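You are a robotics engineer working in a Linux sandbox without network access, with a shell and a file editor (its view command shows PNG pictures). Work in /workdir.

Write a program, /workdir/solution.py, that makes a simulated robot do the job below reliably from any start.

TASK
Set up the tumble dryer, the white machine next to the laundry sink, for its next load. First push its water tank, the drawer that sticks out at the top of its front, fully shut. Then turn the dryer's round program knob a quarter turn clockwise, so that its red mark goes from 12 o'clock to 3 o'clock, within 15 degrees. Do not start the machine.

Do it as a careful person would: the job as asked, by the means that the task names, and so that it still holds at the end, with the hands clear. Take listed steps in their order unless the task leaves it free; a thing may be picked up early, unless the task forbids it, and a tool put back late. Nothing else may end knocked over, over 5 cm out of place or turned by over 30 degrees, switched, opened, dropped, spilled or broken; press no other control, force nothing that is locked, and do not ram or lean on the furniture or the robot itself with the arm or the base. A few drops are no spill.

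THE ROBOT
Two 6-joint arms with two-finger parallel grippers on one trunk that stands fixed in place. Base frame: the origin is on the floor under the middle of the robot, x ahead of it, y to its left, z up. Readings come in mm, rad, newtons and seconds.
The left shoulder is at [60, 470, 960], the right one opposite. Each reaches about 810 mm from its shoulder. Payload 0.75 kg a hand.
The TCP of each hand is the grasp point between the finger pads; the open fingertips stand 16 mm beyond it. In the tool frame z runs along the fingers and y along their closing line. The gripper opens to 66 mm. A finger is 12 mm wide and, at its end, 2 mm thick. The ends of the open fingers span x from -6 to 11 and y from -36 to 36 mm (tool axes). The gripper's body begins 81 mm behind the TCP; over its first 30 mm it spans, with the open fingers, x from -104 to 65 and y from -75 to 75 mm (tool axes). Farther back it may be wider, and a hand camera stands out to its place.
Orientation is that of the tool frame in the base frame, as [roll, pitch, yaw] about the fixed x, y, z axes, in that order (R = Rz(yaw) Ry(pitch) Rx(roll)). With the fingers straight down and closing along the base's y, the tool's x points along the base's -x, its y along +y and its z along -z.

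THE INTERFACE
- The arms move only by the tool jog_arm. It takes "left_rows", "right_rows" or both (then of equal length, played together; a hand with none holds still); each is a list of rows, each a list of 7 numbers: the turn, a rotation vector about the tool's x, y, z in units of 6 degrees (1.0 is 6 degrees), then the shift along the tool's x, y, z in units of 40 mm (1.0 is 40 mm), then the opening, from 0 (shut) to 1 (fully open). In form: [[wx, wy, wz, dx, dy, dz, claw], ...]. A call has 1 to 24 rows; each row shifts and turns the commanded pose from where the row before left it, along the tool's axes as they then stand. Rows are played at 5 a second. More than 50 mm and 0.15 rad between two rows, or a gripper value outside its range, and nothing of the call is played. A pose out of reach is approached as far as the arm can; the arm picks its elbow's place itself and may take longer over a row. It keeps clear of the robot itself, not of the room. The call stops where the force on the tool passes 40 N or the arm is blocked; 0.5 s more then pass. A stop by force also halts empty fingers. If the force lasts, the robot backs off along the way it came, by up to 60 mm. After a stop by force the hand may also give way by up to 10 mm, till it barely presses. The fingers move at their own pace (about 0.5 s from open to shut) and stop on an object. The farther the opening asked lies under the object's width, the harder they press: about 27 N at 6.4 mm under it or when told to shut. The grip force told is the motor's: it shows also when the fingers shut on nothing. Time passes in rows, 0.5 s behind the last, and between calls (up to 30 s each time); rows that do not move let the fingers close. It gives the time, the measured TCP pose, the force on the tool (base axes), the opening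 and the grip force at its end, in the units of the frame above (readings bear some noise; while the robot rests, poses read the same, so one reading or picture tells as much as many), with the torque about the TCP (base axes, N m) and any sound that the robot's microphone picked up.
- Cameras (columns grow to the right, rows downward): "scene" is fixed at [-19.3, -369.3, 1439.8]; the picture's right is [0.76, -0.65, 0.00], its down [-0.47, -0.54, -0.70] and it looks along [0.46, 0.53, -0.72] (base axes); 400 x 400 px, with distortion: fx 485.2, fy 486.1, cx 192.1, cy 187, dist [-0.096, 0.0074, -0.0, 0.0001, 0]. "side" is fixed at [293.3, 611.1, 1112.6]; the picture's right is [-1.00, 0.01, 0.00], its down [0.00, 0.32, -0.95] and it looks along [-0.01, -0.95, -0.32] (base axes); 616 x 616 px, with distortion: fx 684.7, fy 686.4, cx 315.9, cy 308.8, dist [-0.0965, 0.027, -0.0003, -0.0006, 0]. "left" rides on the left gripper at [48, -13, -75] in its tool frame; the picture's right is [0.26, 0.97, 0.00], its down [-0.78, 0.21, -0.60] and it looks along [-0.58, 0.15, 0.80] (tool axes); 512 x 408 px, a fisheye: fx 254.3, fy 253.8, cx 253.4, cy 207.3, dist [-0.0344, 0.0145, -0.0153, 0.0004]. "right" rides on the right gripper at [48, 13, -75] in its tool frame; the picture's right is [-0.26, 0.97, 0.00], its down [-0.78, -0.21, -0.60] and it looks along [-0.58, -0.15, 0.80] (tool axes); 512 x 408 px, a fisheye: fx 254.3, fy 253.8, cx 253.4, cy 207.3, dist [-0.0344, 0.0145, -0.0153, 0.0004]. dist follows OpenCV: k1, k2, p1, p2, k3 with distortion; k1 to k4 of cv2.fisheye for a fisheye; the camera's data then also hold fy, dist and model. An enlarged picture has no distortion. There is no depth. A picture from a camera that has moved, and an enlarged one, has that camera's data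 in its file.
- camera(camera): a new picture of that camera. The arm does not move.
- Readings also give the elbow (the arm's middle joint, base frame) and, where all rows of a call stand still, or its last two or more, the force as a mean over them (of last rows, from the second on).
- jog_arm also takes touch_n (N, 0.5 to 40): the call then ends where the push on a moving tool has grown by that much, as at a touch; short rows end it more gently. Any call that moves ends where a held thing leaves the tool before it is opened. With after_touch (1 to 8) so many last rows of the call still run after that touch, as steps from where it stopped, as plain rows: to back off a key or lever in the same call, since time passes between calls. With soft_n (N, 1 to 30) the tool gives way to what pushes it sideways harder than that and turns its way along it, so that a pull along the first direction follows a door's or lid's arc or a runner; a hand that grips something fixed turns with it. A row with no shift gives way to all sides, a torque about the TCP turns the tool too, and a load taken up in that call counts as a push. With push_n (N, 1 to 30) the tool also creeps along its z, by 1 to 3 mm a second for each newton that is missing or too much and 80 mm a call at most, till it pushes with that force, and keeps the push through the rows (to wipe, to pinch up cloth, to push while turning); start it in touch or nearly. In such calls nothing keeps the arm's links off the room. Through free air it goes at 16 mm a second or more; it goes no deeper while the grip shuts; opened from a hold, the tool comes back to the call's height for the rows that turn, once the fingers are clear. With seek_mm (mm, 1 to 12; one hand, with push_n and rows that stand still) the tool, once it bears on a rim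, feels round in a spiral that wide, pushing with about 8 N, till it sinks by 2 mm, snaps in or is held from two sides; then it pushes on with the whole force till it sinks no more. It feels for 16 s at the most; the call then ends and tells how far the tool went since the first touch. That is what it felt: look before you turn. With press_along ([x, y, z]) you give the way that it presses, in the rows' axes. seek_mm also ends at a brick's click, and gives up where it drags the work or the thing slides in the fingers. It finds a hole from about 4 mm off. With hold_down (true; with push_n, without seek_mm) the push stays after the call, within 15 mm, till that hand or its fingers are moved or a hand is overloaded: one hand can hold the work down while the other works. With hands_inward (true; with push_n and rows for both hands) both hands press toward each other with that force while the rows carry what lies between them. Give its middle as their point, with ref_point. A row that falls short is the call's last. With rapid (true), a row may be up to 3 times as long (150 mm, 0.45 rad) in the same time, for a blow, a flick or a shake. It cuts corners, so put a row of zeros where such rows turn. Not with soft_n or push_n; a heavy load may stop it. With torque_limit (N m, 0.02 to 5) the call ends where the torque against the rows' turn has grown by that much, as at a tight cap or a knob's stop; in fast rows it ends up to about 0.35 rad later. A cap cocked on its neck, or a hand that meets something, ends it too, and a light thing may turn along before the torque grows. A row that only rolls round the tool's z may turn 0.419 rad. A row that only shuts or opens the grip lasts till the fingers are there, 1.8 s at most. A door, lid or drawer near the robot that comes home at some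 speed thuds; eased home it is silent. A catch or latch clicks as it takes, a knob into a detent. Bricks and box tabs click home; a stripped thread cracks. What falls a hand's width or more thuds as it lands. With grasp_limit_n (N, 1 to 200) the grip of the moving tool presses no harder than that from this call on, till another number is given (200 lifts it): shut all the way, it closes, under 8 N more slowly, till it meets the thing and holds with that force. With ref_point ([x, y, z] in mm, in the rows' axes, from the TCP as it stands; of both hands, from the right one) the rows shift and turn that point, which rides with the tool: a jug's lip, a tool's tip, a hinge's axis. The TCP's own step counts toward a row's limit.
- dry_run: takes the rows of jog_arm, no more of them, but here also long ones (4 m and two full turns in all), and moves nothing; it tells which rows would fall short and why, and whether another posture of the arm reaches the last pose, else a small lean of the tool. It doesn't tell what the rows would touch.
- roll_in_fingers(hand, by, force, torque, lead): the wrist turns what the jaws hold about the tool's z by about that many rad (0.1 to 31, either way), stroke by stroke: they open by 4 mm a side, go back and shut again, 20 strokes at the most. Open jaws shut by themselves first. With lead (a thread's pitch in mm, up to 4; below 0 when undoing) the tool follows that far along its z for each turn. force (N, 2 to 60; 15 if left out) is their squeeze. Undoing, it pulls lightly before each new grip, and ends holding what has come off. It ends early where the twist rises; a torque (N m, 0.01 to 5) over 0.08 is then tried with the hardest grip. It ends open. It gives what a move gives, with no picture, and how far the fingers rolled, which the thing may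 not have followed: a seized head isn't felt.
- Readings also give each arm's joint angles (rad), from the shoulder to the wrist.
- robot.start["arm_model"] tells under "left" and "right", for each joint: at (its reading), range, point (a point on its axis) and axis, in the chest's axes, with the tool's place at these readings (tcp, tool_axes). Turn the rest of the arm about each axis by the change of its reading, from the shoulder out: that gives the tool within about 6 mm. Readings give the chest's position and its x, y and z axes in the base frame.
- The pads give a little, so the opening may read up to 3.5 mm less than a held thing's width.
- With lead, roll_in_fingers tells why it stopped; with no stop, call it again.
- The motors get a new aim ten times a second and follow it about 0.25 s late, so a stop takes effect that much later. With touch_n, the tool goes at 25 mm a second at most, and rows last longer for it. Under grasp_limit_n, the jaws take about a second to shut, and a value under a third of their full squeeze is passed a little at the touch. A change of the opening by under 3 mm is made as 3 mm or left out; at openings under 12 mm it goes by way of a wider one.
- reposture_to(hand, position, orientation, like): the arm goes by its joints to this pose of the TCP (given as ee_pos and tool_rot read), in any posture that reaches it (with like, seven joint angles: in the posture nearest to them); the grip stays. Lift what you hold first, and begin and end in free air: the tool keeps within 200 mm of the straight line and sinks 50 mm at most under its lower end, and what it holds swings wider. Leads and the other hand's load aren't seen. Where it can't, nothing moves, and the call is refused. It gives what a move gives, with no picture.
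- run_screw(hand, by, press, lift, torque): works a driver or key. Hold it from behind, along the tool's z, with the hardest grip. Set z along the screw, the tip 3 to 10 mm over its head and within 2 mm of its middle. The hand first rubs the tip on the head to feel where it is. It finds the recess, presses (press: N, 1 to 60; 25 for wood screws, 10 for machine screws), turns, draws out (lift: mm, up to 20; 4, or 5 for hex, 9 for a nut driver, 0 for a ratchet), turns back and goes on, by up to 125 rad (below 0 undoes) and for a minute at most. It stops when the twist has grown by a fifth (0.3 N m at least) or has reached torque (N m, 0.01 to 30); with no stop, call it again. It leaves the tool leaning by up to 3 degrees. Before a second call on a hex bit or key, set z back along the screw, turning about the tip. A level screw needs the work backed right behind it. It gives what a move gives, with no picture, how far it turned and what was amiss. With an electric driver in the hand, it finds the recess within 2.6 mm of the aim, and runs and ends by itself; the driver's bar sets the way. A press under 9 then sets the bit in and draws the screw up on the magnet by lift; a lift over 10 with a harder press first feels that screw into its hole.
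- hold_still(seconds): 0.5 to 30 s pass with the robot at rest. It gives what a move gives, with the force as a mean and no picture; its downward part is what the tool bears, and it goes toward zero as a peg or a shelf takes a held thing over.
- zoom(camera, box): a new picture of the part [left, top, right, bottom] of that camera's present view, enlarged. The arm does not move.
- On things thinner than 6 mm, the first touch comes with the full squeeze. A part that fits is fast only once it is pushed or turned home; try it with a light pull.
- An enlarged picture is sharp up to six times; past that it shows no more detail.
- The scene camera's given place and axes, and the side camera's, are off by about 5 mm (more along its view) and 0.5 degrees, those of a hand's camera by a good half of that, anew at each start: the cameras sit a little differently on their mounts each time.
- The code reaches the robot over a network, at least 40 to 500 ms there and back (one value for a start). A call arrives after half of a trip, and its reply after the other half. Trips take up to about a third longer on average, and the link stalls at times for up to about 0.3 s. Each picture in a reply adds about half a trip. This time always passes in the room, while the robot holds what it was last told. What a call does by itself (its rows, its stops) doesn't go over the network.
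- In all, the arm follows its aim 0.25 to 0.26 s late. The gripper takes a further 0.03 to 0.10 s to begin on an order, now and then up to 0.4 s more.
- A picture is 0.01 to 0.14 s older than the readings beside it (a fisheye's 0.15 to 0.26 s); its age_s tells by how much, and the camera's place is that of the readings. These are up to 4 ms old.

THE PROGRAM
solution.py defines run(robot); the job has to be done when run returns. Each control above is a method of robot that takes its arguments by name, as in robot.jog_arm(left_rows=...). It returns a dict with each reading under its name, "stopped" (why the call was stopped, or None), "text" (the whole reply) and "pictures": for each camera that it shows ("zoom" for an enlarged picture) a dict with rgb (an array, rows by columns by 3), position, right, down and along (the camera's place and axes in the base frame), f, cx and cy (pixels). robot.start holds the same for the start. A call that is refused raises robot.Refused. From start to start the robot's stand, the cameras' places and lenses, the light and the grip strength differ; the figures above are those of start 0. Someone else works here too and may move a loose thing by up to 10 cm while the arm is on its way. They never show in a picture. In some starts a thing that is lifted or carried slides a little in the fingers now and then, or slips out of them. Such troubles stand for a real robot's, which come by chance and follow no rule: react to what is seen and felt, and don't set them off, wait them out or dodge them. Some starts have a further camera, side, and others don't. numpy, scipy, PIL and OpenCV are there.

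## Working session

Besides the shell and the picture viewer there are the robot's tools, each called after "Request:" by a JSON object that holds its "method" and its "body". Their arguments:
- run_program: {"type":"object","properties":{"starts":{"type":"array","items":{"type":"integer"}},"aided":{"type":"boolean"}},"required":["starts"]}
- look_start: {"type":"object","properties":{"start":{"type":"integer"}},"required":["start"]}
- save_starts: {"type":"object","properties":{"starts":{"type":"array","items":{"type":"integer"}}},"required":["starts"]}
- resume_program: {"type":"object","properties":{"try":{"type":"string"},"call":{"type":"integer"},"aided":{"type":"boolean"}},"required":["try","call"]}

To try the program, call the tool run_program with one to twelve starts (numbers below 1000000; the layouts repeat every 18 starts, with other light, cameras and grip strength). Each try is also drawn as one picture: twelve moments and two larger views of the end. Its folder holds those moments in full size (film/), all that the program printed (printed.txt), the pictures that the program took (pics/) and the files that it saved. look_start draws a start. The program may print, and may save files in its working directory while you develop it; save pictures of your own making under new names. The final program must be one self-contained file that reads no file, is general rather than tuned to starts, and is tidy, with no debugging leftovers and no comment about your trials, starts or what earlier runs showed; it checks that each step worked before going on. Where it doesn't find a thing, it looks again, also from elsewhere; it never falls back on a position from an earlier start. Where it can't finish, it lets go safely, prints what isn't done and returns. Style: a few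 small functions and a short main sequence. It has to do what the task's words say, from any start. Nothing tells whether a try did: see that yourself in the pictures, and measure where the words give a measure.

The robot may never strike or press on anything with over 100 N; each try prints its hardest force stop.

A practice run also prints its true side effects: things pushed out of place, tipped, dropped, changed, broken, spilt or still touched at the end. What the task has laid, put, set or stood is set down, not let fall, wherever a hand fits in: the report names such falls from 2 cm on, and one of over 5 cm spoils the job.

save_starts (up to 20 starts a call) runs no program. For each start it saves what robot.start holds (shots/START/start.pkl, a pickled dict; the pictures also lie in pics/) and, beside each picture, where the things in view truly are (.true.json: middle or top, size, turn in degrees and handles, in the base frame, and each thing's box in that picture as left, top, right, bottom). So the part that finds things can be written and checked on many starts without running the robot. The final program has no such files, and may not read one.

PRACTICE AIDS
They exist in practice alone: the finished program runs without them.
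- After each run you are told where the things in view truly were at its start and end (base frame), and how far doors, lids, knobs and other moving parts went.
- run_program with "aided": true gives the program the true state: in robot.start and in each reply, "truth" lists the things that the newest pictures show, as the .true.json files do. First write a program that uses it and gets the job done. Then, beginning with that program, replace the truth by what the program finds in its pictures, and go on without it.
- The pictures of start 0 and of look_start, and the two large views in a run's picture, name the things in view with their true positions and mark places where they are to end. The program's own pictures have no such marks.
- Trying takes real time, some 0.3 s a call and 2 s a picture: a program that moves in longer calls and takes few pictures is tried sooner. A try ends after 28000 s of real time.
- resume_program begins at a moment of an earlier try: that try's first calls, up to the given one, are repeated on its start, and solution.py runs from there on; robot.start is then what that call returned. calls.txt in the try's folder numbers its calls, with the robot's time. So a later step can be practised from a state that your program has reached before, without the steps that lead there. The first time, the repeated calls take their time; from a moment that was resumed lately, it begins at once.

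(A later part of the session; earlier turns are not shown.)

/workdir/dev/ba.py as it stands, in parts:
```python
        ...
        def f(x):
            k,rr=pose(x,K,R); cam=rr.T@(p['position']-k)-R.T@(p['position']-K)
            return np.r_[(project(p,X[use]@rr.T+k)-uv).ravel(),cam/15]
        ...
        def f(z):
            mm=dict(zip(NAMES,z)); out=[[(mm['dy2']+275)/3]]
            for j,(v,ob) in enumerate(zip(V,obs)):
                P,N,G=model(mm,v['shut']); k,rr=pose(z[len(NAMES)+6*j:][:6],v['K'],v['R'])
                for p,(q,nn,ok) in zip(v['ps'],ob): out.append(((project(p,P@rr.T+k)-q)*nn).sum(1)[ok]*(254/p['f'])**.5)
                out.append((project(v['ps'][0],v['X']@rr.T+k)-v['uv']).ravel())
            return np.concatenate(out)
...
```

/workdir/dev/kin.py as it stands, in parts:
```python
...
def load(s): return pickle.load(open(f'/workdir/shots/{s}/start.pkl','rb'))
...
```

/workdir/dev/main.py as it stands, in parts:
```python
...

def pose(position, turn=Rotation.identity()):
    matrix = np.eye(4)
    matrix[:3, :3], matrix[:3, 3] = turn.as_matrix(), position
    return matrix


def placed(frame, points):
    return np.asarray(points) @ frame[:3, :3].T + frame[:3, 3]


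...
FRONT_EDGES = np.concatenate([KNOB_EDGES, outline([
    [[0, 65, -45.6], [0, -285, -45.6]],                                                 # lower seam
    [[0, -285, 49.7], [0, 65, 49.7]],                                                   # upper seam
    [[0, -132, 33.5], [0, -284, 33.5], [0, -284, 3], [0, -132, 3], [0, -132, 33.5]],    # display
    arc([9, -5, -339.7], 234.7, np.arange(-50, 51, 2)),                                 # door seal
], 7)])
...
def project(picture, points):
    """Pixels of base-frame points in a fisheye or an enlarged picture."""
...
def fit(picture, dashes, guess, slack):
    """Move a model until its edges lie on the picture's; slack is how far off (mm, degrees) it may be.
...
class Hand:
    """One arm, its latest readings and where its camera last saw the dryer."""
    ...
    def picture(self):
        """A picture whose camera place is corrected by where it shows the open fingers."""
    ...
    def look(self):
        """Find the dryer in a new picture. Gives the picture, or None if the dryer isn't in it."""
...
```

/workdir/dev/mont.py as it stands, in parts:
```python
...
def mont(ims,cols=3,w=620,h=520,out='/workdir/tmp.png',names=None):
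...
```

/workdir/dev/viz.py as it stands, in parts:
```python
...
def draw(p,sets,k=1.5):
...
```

```bash
cd /workdir && cat dev/viz.py dev/t3.py dev/mont.py dev/rect.py; cat runs/005_start14/printed.txt
```

```text
import main as M, pickle, numpy as np, time, cv2
from ba import tool_of, getpic, Rot
from mont import mont
class Fake:
    def __init__(s,p,h):
        t,R=tool_of(p,h); s.start={h+'_ee_pos':t,h+'_tool_rot':Rot.from_matrix(R).as_euler('xyz')}; s.p=p
    def camera(s,camera): return {'pictures':{camera:s.p}}
def draw(p,sets,k=1.5):
    im=p['rgb'][:,:,::-1].copy()
    if 'clear' in p: im[p['clear']==0,0]=90
    im=cv2.resize(im,None,fx=k,fy=k,interpolation=cv2.INTER_CUBIC)
    for P,c in sets:
        for u,v in M.project(p,P):
            if abs(u)<2000 and abs(v)<2000: cv2.circle(im,(int((u+.5)*k),int((v+.5)*k)),1,c,-1)
    return im
import main as M, pickle, numpy as np, time
from ba import tool_of, getpic, Rot
class Fake:
    def __init__(s,p,h):
        t,R=tool_of(p,h); s.start={h+'_ee_pos':t,h+'_tool_rot':Rot.from_matrix(R).as_euler('xyz')}; s.p=p
    def camera(s,camera): return {'pictures':{camera:s.p}}
for run,ns in (('003_start0','l0 l2 r0 r1 r2 r3 r4 r7'),('002_start8','v1 v2 v3')):
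    for n in ns.split():
        h='left' if n[0]=='l' else 'right'; print(n); t=time.time()
        M.Hand(Fake(getpic(f'/workdir/runs/{run}/{n}.pkl')[1],h),h).look(); print('   ',round(time.time()-t,2),'s')
import sys,pickle,cv2,numpy as np
def mont(ims,cols=3,w=620,h=520,out='/workdir/tmp.png',names=None):
    o=[]
    for i,x in enumerate(ims):
        s=min(w/x.shape[1],h/x.shape[0]); x=cv2.resize(x,None,fx=s,fy=s,interpolation=cv2.INTER_CUBIC if s>1 else cv2.INTER_AREA)
        if x.ndim==2: x=np.dstack([x]*3)
        x=np.pad(x[:h,:w],((0,max(0,h-x.shape[0])),(0,max(0,w-x.shape[1])),(0,0))).copy()
        if names: cv2.putText(x,str(names[i]),(5,22),0,0.7,(0,255,0),2)
        o.append(x)
    while len(o)%cols: o.append(o[0]*0)
    cv2.imwrite(out,np.vstack([np.hstack(o[i:i+cols]) for i in range(0,len(o),cols)]))
if __name__=='__main__':
    ims=[list(pickle.load(open(n+'.pkl','rb'))['pictures'].values())[0]['rgb'][:,:,::-1] for n in sys.argv[1:]]
    mont(ims,names=sys.argv[1:])
from kin import *
from mont import mont
import sys
np.set_printoptions(precision=2,suppress=True,linewidth=160)
def getpic(path):
    r=pickle.load(open(path,'rb')); return r,list(r['pictures'].values())[0]
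def dryer(s):
    import json,glob
    th={}
    for f in glob.glob(f'/workdir/shots/{s}/pics/*.true.json'):
        for t in json.load(open(f))['things']: th[t['name']]=t
    a=np.array(th['tumble dryer start button']['centre']); b=np.array(th['tumble dryer water tank']['handles'][0]); K=np.array(th['tumble dryer program dial']['pivot'])
    d=b-a; yaw=np.arctan2(d[1],d[0])-np.arctan2(444,-143)
    return K,Rot.from_euler('z',yaw).as_matrix()
def rectify(pic,K,R,X=0,yr=(330,-330),zr=(90,-200),s=2):
    Y,Z=np.meshgrid(np.arange(yr[0],yr[1],-1/s),np.arange(zr[0],zr[1],-1/s))
    P=np.stack([np.full_like(Y,X),Y,Z],-1).reshape(-1,3)@R.T+K
    uv=project(pic,P).reshape(*Y.shape,2).astype(np.float32)
    return cv2.remap(pic['rgb'][:,:,::-1].copy(),uv[...,0],uv[...,1],cv2.INTER_CUBIC)
if __name__=='__main__':
    ims=[]
    for run,s,n in [('003_start0',0,'r1'),('003_start0',0,'r2'),('003_start0',0,'l2'),('002_start8',8,'v1'),('002_start8',8,'v2'),('003_start0',0,'r0')]:
        K,R=dryer(s); r,p=getpic(f'/workdir/runs/{run}/{n}.pkl'); im=rectify(p,K,R,s=1.5)
        for y,z in [(0,0),(-155,-16),(-260,-16),(184,-25)]: cv2.drawMarker(im,(int((330-y)*1.5),int((90-z)*1.5)),(0,255,0))
        ims.append(im)
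    mont(ims,2,990,435)
  # t=2.1 right n=7 p=[300.8, -231.0, 964.6] F=[9.5, 12.6, 2.9] q7=1.103 op=65.9 g=0.1 
  # t=5.2 left n=12 p=[292.8, 1.7, 895.9] F=[-1.6, 16.2, 2.3] q7=1.909 op=65.9 g=0.1 
  # pic 0 [('water tank', 120.0), ('program dial', -0.0)]
   fingers [-4.   1.1  3.1] 0.98
   guesses [(np.float32(0.84), array([ 450., -106.,  782.])), (np.float32(0.8), array([ 462., -111.,  776.])), (np.float32(0.79), array([ 438., -102.,  789.]))]
   fit 1.0 0.92 241
left tips [-152.7  111.4  100.6] z axis [ -2.3 -36.4] dryer [ 462.5 -101.1  785.8] [-2.1  0.4  4.5]
  # t=8.0 left n=6 p=[272.2, 68.3, 871.3] F=[3.0, -15.9, -4.8] q7=1.775 op=2.4 g=0.1 
  # t=10.4 left n=8 p=[275.7, 72.1, 831.3] F=[0.6, -3.3, 4.8] q7=1.897 op=2.4 g=0.0 
  # t=16.8 left n=15 p=[397.7, 85.4, 812.5] F=[-10.0, 11.7, 4.9] q7=1.695 op=2.4 g=0.0 
  # t=20.4 left n=20 p=[436.6, 81.3, 810.4] F=[5.0, -8.4, 0.9] q7=1.58 op=2.4 g=0.1 ['heard: click', "stopped in row 14 (left hand): the force on the tool changed by as much as was asked; the commanded pose now lies on the row's line, as far along as the tool got"]
pushed to [ -6.9 179.8  12.9]
  # pic 1 [('water tank', -0.0), ('program dial', -0.0)]
  # t=22.5 left n=5 p=[384.5, 83.1, 822.0] F=[8.5, -13.2, -8.8] q7=1.695 op=2.4 g=0.1 
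  # t=25.3 left n=10 p=[287.4, 2.9, 900.3] F=[-1.0, 11.4, -2.1] q7=1.923 op=65.9 g=0.1 
  # pic 2 [('water tank', -0.0), ('program dial', -0.0)]
   fingers [-3.7  0.9  3.3] 1.0
   fit 1.0 1.0 248
left tips [-157.3  113.3  104.6] z axis [ -2.5 -36.1] dryer [ 462.1 -101.4  786.3] [-2.   0.4  4.6]
  # t=29.1 left n=13 p=[301.4, 195.6, 973.7] F=[7.8, -11.9, 0.1] q7=1.141 op=65.9 g=0.0 
  # t=31.4 right n=8 p=[293.4, -166.4, 899.2] F=[3.1, 1.4, 5.0] q7=2.185 op=65.9 g=0.1 
  # pic 3 [('water tank', -0.0), ('program dial', -0.0)]
   fingers [ 3.  -3.7  3.3] 1.0
   guesses [(np.float32(0.86), array([454., -92., 771.])), (np.float32(0.85), array([442., -94., 777.])), (np.float32(0.79), array([466., -89., 762.]))]
   fit 1.0 1.0 247
right tips [-178.8  -59.9  105.9] z axis [ -3.2 -34.8] dryer [470.  -91.2 772.3] [-1.1  2.5  5.7]
  # t=35.0 right n=10 p=[388.9, -102.8, 802.2] F=[-6.5, -11.4, 6.9] q7=2.11 op=65.9 g=0.0 
  # pic 4 [('water tank', -0.0), ('program dial', -0.0)]
   fingers [ 3.1 -3.7  3.1] 1.0
   fit 1.0 0.95 242
right tips [-73.3  -6.2  13.3] z axis [ -0.4 -33.7] dryer [470.7 -89.9 774.6] [-1.2  1.8  5.6]
  # t=38.4 right n=11 p=[422.2, -92.3, 784.4] F=[-5.5, -10.4, 8.3] q7=2.232 op=65.9 g=0.0 
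  # pic 5 [('water tank', -0.0), ('program dial', -0.0)]
   fingers [ 3.  -3.7  3.1] 0.98
   fit 1.0 0.86 166
right tips [-35.8   1.3  -0.8] z axis [  1.1 -20.1] dryer [470.4 -90.5 773.9] [-1.2  3.5  4.9]
      miss [ 0.9  1.7 -1.4]
  # t=41.0 right n=7 p=[446.7, -90.6, 777.2] F=[-5.9, -9.4, 10.5] q7=2.318 op=65.9 g=0.0 
  # pic 6 [('water tank', -0.0), ('program dial', -0.0)]
   fingers [ 2.9 -4.1  3.1] 1.0
   fit 1.0 0.8 137
right tips [-8.9  0.8 -0.4] z axis [-1.  -0.8] dryer [470.5 -90.8 773.2] [-2.4  2.7  5.9]
      miss [0.1 0.9 1.1]
  # t=46.5 right n=21 p=[448.8, -88.4, 775.0] F=[-1.8, -1.9, 6.6] q7=0.752 op=65.9 g=0.1 
  # pic 7 [('water tank', -0.0), ('program dial', -0.0)]
   fingers [ 3.  -4.1  3. ] 0.81
   fit 0.74 0.61 114
   guesses [(np.float32(-0.0), array([745.,  77., 932.])), (np.float32(0.0), array([728.,  66., 925.])), (np.float32(0.0), array([711.,  56., 918.]))]
   fit 0.6 0.36 255
   fit 0.4 0.28 255
   fit 0.33 0.23 245
   fit 0.5 0.3 248
   fit 0.43 0.32 250
   fit 0.31 0.19 246
   fit 0.4 0.22 240
   fit 0.31 0.26 238
   fit 0.31 0.23 239
Traceback (most recent call last):
  File "solution.py", line 314, in run
    try: _run(rec)
         ~~~~^^^^^
  File "solution.py", line 292, in run
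    turn_knob(right)
    ~~~~~~~~~^^^^^^^
  File "solution.py", line 276, in turn_knob
    servo(hand, aim([-6, 0, 0], 0, -115), 6)
    ~~~~~^^^^^^^^^^^^^^^^^^^^^^^^^^^^^^^^^^^
  File "solution.py", line 264, in servo
    raise Unfinished("lost")
<run_path>.Unfinished: lost
```

```bash
cd /workdir/dev && cat > replay.py <<'EOF'
import main as M, pickle, numpy as np, cv2, sys
from viz import draw
from mont import mont
np.set_printoptions(precision=2,suppress=True,linewidth=160)
class Fake:
    def __init__(s): s.start={}
    def camera(s,camera): return s.r
def replay(run):
    """yields (index, hand, picture or None, raw picture)"""
    log=pickle.load(open(f'/workdir/runs/{run}/log.pkl','rb')); f=Fake()
    H={h:M.Hand(f,h) for h in ('left','right')}
    for i,(name,kw,r,last) in enumerate(log):
        if name!='camera': continue
        h=H[kw['camera']]; h.reply=last; f.r=r
        yield i,h,r,last
if __name__=='__main__':
    ims=[];names=[]
    for run,want in (('005_start14',(6,7)),('005_start0',(7,8)),('005_start8',(7,8))):
        for i,h,r,last in replay(run):
            if last[h.side+'_opening']<60: continue
            prev=h.dryer; h.look()
            if i in want:
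                p=h.picture(); d,iv,m=M.fit(p,M.FRONT_EDGES,prev,(10,3))
                P=M.placed(d,M.FRONT_EDGES[:,0])
                ims.append(draw(p,[(P[m],(0,255,0)),(P[iv&~m],(0,0,255))])); names.append(f'{run} {i}')
    mont(ims,3,660,526,names=names)
EOF
python replay.py >/dev/null
```

```text
(no output)
```

View /workdir/tmp.png

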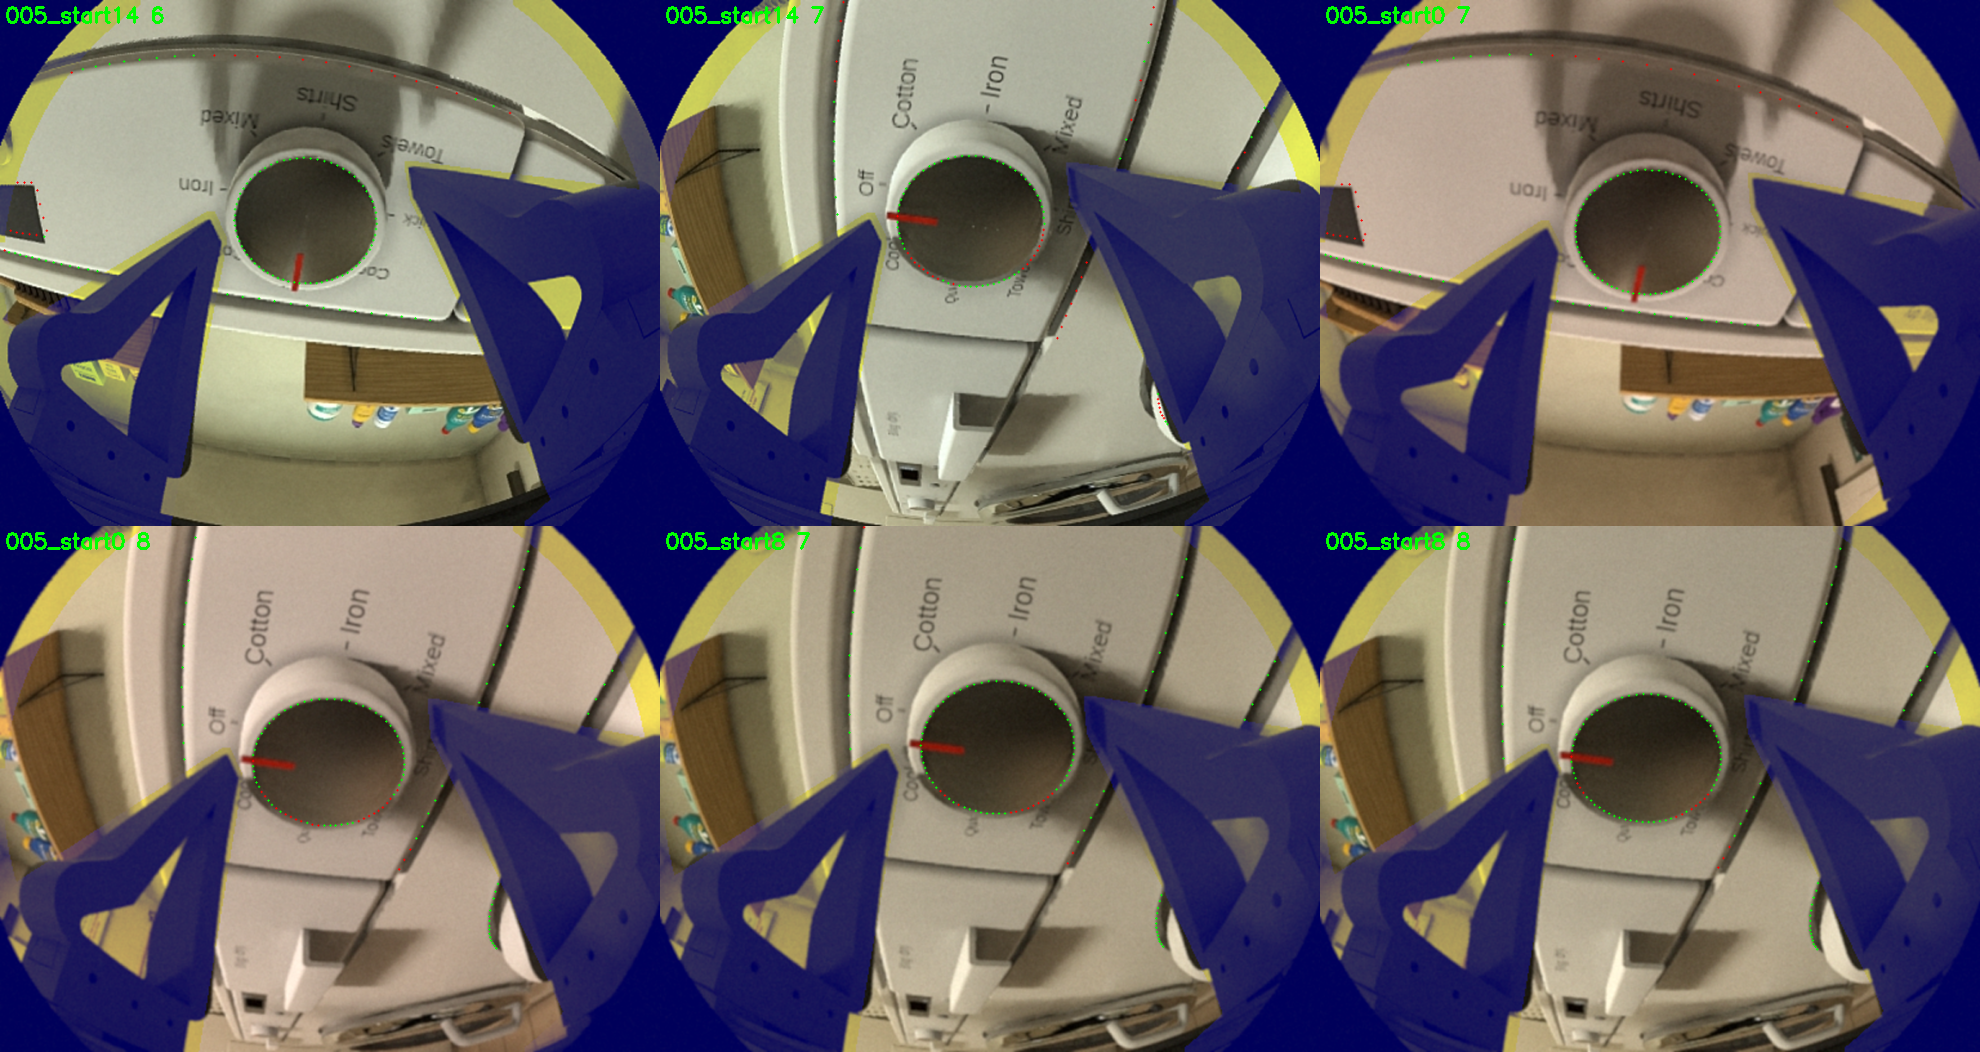

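```bash
cd /workdir && grep -v "fingers\|guesses" runs/005_start8/printed.txt | cut -c1-200 | tail -48; cat runs/005_start8/calls.txt | tail -5; ls runs/005_start8
```

```text
  # pic 3 [('water tank', -0.0), ('program dial', -0.0)]
   fit 1.0 1.0 263
right tips [-138.5   -9.5  105. ] z axis [  1.6 -33.8] dryer [ 433.5 -159.1  771. ] [ 5.1  3.9 -5.2]
  # t=36.0 right n=8 p=[352.6, -160.9, 805.5] F=[-5.7, -9.3, 6.2] q7=2.384 op=66.0 g=0.1 
  # pic 4 [('water tank', -0.0), ('program dial', -0.0)]
   fit 0.99 0.96 253
right tips [-75.3  -3.9  17.9] z axis [ -0.  -33.6] dryer [ 436.6 -163.5  772.1] [ 4.8  2.7 -5.7]
  # t=39.6 right n=11 p=[392.5, -157.5, 783.4] F=[-4.5, -8.6, 8.7] q7=2.449 op=66.0 g=0.1 
  # pic 5 [('water tank', -0.0), ('program dial', -0.0)]
   fit 1.0 0.72 170
right tips [-33.1   1.1   0.4] z axis [ -0.2 -21.1] dryer [ 437.3 -163.1  771.2] [ 4.7  3.7 -5.2]
      miss [-1.   0.8  0.7]
  # t=42.5 right n=7 p=[413.1, -158.8, 776.2] F=[-4.4, -7.8, 9.6] q7=2.524 op=66.0 g=0.1 
  # pic 6 [('water tank', -0.0), ('program dial', -0.0)]
   fit 1.0 0.77 144
right tips [-11.    1.2  -0.3] z axis [-2.9 -1. ] dryer [ 438.6 -163.   771.6] [ 4.8  2.5 -2.4]
      miss [-0.2  1.2 -1. ]
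  # t=47.8 right n=20 p=[419.7, -155.2, 774.5] F=[0.3, 4.3, 2.6] q7=0.993 op=66.0 g=0.0 
  # pic 7 [('water tank', -0.0), ('program dial', -0.0)]
   fit 0.83 0.87 117
right tips [-5.1  4.8  2. ] z axis [0.8 0.7] dryer [ 439.3 -164.   772.5] [ 6.1  2.5 -3.5]
      miss [-3.5 -3.8  0.9]
  # t=49.8 right n=3 p=[419.1, -159.4, 771.8] F=[2.1, 3.6, 0.9] q7=0.997 op=66.0 g=0.0 
  # pic 8 [('water tank', -0.0), ('program dial', -0.0)]
   fit 0.85 0.88 121
right tips [-5.3  0.5 -0.6] z axis [0.4 0.2] dryer [ 439.2 -164.4  772.7] [ 6.1  2.4 -3.6]
      miss [-0.7  0.3  0.7]
  # t=52.0 right n=3 p=[419.4, -159.0, 772.6] F=[3.3, 8.2, 1.3] q7=1.0 op=51.0 g=22.9 
grip 51.0
  # pic 9 [('water tank', -0.0), ('program dial', 0.0)]
  # t=55.1 right n=9 p=[419.6, -158.7, 774.5] F=[2.3, 4.4, 2.6] q7=1.529 op=51.0 g=22.8 
  # pic 10 [('water tank', -0.0), ('program dial', 30.3)]
  # t=58.3 right n=9 p=[419.7, -159.5, 776.2] F=[3.0, 3.4, 3.4] q7=2.068 op=51.0 g=23.4 ['heard: click']
  # pic 11 [('water tank', -0.0), ('program dial', 61.4)]
  # t=61.4 right n=9 p=[419.4, -161.1, 777.5] F=[4.4, 4.1, 1.9] q7=2.609 op=51.0 g=23.0 ['heard: click']
  # pic 12 [('water tank', -0.0), ('program dial', 92.0)]
  # t=63.5 right n=3 p=[418.6, -163.7, 775.6] F=[2.2, 3.5, -0.1] q7=2.627 op=66.0 g=0.0 
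  # pic 13 [('water tank', -0.0), ('program dial', 90.0)]
   fit 0.99 0.73 142
right tips [-5.7 -2.5 -0.8] z axis [-0.1  0. ] dryer [ 439.2 -163.3  772.4] [ 4.6  2.4 -3.1]
  # t=66.5 right n=8 p=[392.1, -164.5, 772.4] F=[3.3, 8.3, -12.5] q7=2.498 op=66.0 g=0.1 
  # pic 14 [('water tank', -0.0), ('program dial', 90.0)]
   fit 1.0 0.73 182
right tips [-34.1  -5.1 -10.8] z axis [  1.3 -22.1] dryer [ 439.  -164.8  772.7] [ 4.9  2.2 -5.3]
  # t=68.9 right n=5 p=[360.3, -161.8, 807.6] F=[5.7, 9.4, -10.9] q7=2.417 op=66.0 g=0.0 
  # pic 15 [('water tank', -0.0), ('program dial', 90.0)]
   fit 0.92 0.94 253
right tips [-67.4  -4.6  20.2] z axis [  0.3 -32.6] dryer [ 436.6 -162.6  772.4] [ 4.8  2.8 -5.7]
34 63.9 s camera
35 66.5 s jog_arm
36 66.8 s camera
37 68.9 s jog_arm
38 69.2 s camera
calls.txt
film
film.png
log.pkl
pics
printed.txt
solution.py
```

```bash
cd /workdir/dev && cat > t5.py <<'EOF'
from replay import *
ims=[];names=[]
for run in ('005_start14','005_start0','005_start8'):
    for i,h,r,last in replay(run):
        if i in (0,2):
            p=h.look()
            ims.append(draw(p,[(M.placed(h.dryer,M.FRONT_EDGES[:,0]),(0,255,0))],2)); names.append(f'{run} {i}')
mont(ims[::2]+ims[1::2],3,660,526,names=names[::2]+names[1::2])
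EOF
python t5.py >/dev/null
```

```text
(no output)
```

View /workdir/tmp.png

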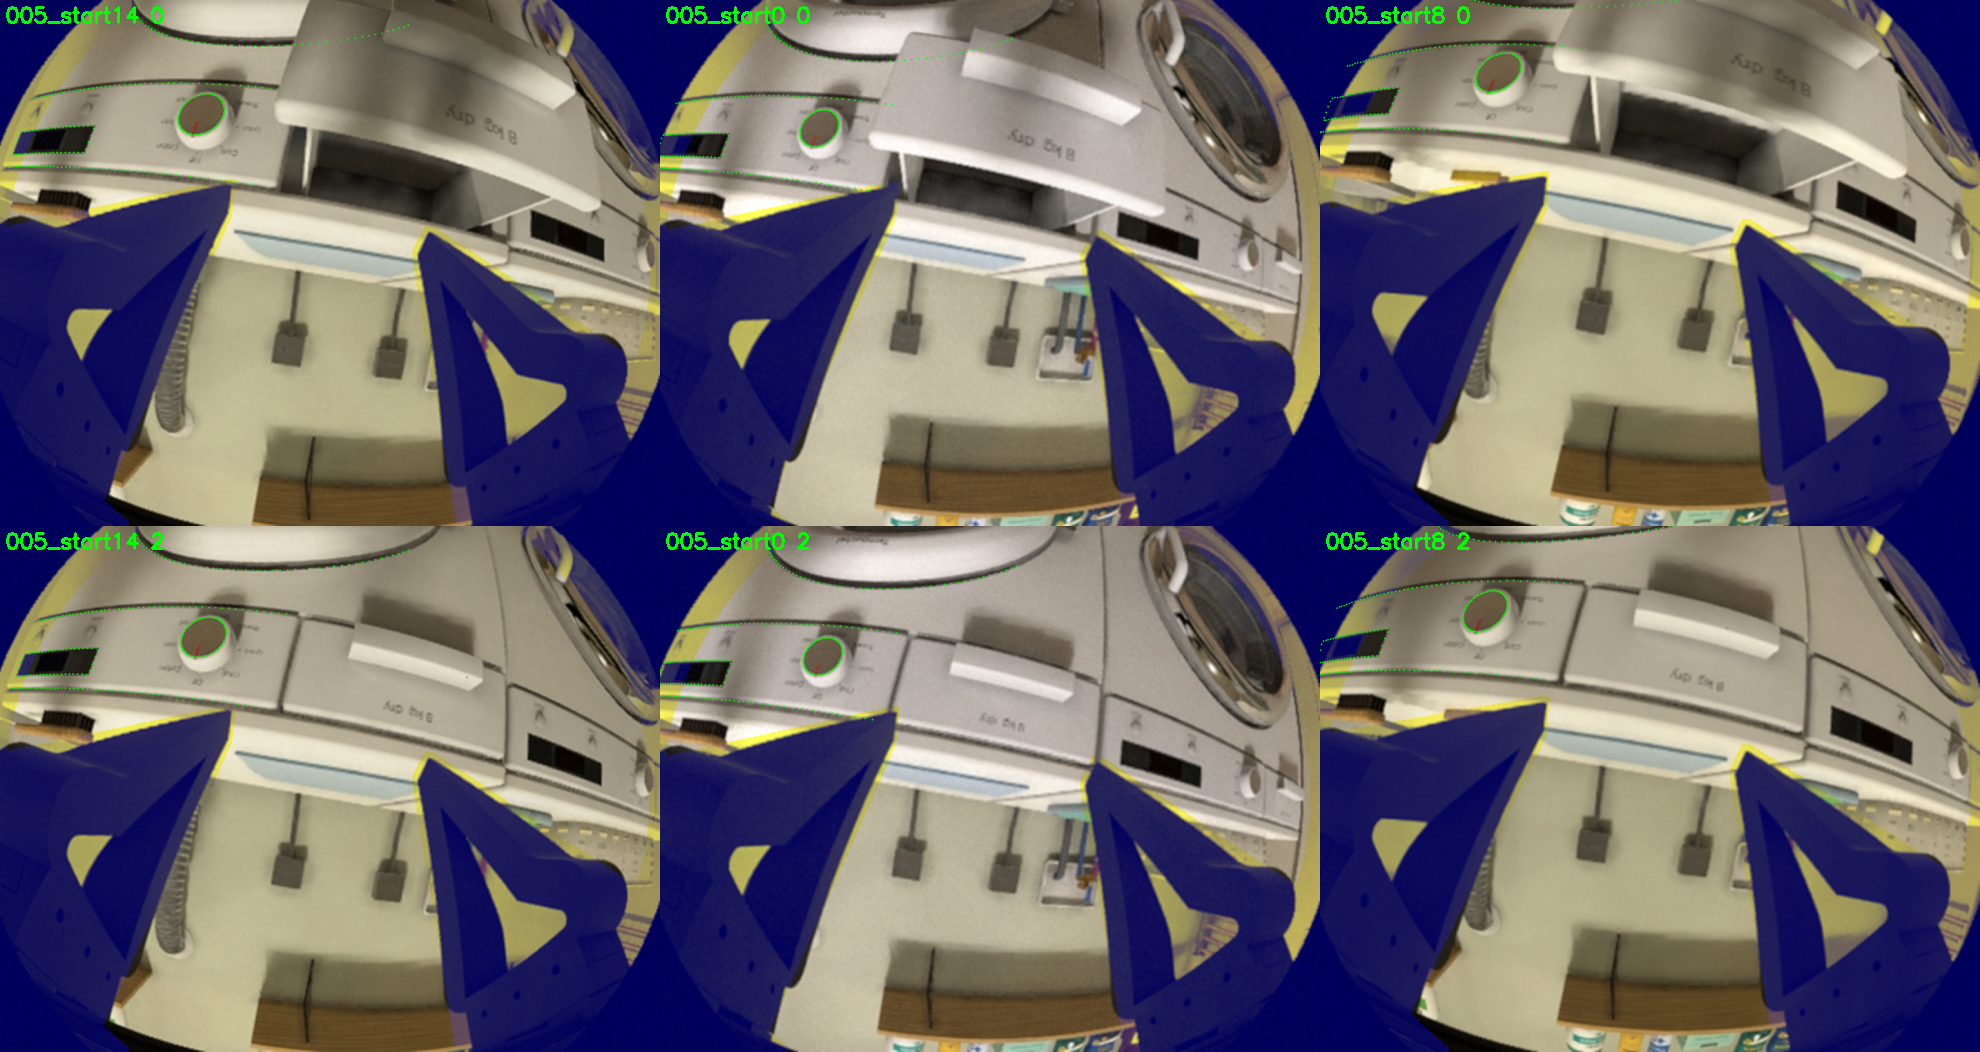

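```bash
cd /workdir/dev && cat > t6.py <<'EOF'
from replay import *
import io,contextlib
def rect(p,D,X,yr=(320,50),zr=(80,-60),s=3):
    Y,Z=np.meshgrid(np.arange(yr[0],yr[1],-1/s),np.arange(zr[0],zr[1],-1/s))
    uv=M.project(p,M.placed(D,np.stack([np.full_like(Y,X),Y,Z],-1))).astype(np.float32)
    im=cv2.remap(p['rgb'][:,:,::-1].copy(),uv[...,0],uv[...,1],cv2.INTER_CUBIC)
    for y in range(60,320,20):
        for z in range(-40,80,20): cv2.circle(im,(int((yr[0]-y)*s),int((zr[0]-z)*s)),2 if (y%100==0 and z==0) else 1,(0,0,255),-1)
    return im
V=[]
with contextlib.redirect_stdout(io.StringIO()):
  for run in ('005_start14','005_start0','005_start8'):
    for i,h,r,last in replay(run):
        if i in (0,2,3):
            p=h.look(); V.append((run,i,p,h.dryer,120 if i==0 else 0))
pickle.dump(V,open('tankviews.pkl','wb'))
ims=[];names=[]
for run,i,p,D,out in V[:6]:
    ims.append(rect(p,D,-out)); names.append(f'{run} {i}')
mont(ims,2,810,420,names=names)
EOF
python t6.py
```

```text
(no output)
```

View /workdir/tmp.png

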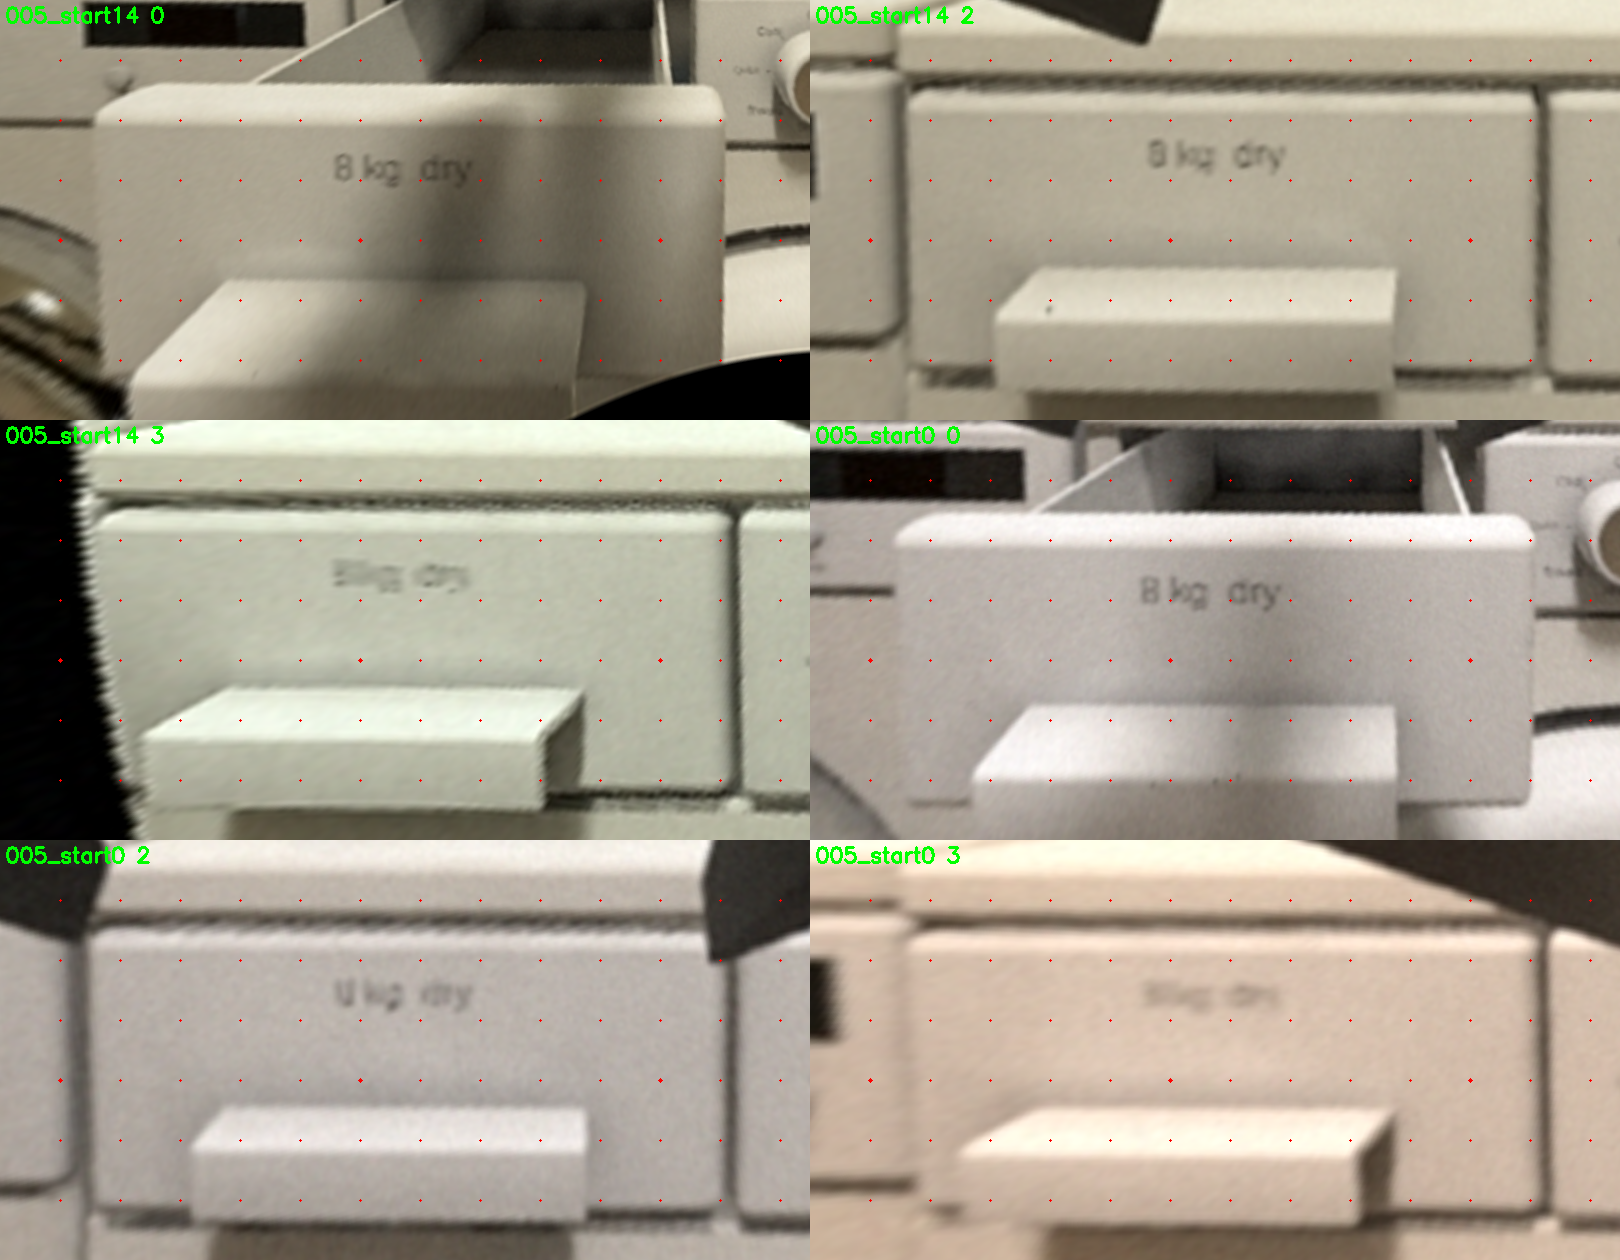

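```bash
cd /workdir/dev && cat > t7.py <<'EOF'
from replay import *
import io,contextlib
V=[]
with contextlib.redirect_stdout(io.StringIO()):
  for run in ('005_start14','005_start0','005_start8'):
    for i,h,r,last in replay(run):
        if last[h.side+'_opening']<60: continue
        prev=h.dryer; p=h.look()
        if p is None: p=h.picture(); h.dryer=M.fit(p,M.FRONT_EDGES,prev,(10,3))[0]
        V.append((run,i,p,h.dryer,120 if i==0 else 0,h.tool))
pickle.dump(V,open('views.pkl','wb'))
def rect(p,D,X,yr=(150,-300),zr=(90,-130),s=2):
    Y,Z=np.meshgrid(np.arange(yr[0],yr[1],-1/s),np.arange(zr[0],zr[1],-1/s))
    uv=M.project(p,M.placed(D,np.stack([np.full_like(Y,X),Y,Z],-1))).astype(np.float32)
    im=cv2.remap(p['rgb'][:,:,::-1].copy(),uv[...,0],uv[...,1],cv2.INTER_CUBIC)
    return im
ims=[];names=[]
for run,i,p,D,out,T in V:
    c=M.placed(np.linalg.inv(D),p['position']); print(run,i,c.round())
    if run=='005_start8' and i in (2,3,4,5,6,8,13,14): ims.append(rect(p,D,0)); names.append(f'{i} {c.round()}')
mont(ims,2,900,440,names=names)
EOF
python t7.py
```

```text
005_start14 0 [-256.  105.  121.]
005_start14 2 [-261.  107.  125.]
005_start14 3 [-277.  -34.  129.]
005_start14 4 [-175.    3.   32.]
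005_start14 5 [-139.    1.  -11.]
005_start14 6 [-103.    1.  -45.]
005_start14 7 [-101.  -42.   -0.]
005_start0 0 [-307.  128.  115.]
005_start0 2 [-304.  125.  113.]
005_start0 3 [-284.  -22.  115.]
005_start0 4 [-172.    4.   37.]
005_start0 5 [-132.   -4.  -12.]
005_start0 6 [-99.  -7. -42.]
005_start0 7 [-99.  -9. -47.]
005_start0 8 [-94. -47.   9.]
005_start0 13 [-95.  -6. -49.]
005_start0 14 [-135.  -13.  -21.]
005_start0 15 [-174.    2.   31.]
005_start8 0 [-250.  128.  127.]
005_start8 2 [-251.  131.  119.]
005_start8 3 [-240.   -5.  122.]
005_start8 4 [-177.   -1.   34.]
005_start8 5 [-135.   -3.   -9.]
005_start8 6 [-104.   -3.  -44.]
005_start8 7 [-96. -42.  10.]
005_start8 8 [-96. -46.   8.]
005_start8 13 [-97.  -8. -47.]
005_start8 14 [-136.  -13.  -18.]
005_start8 15 [-169.   -1.   34.]
```

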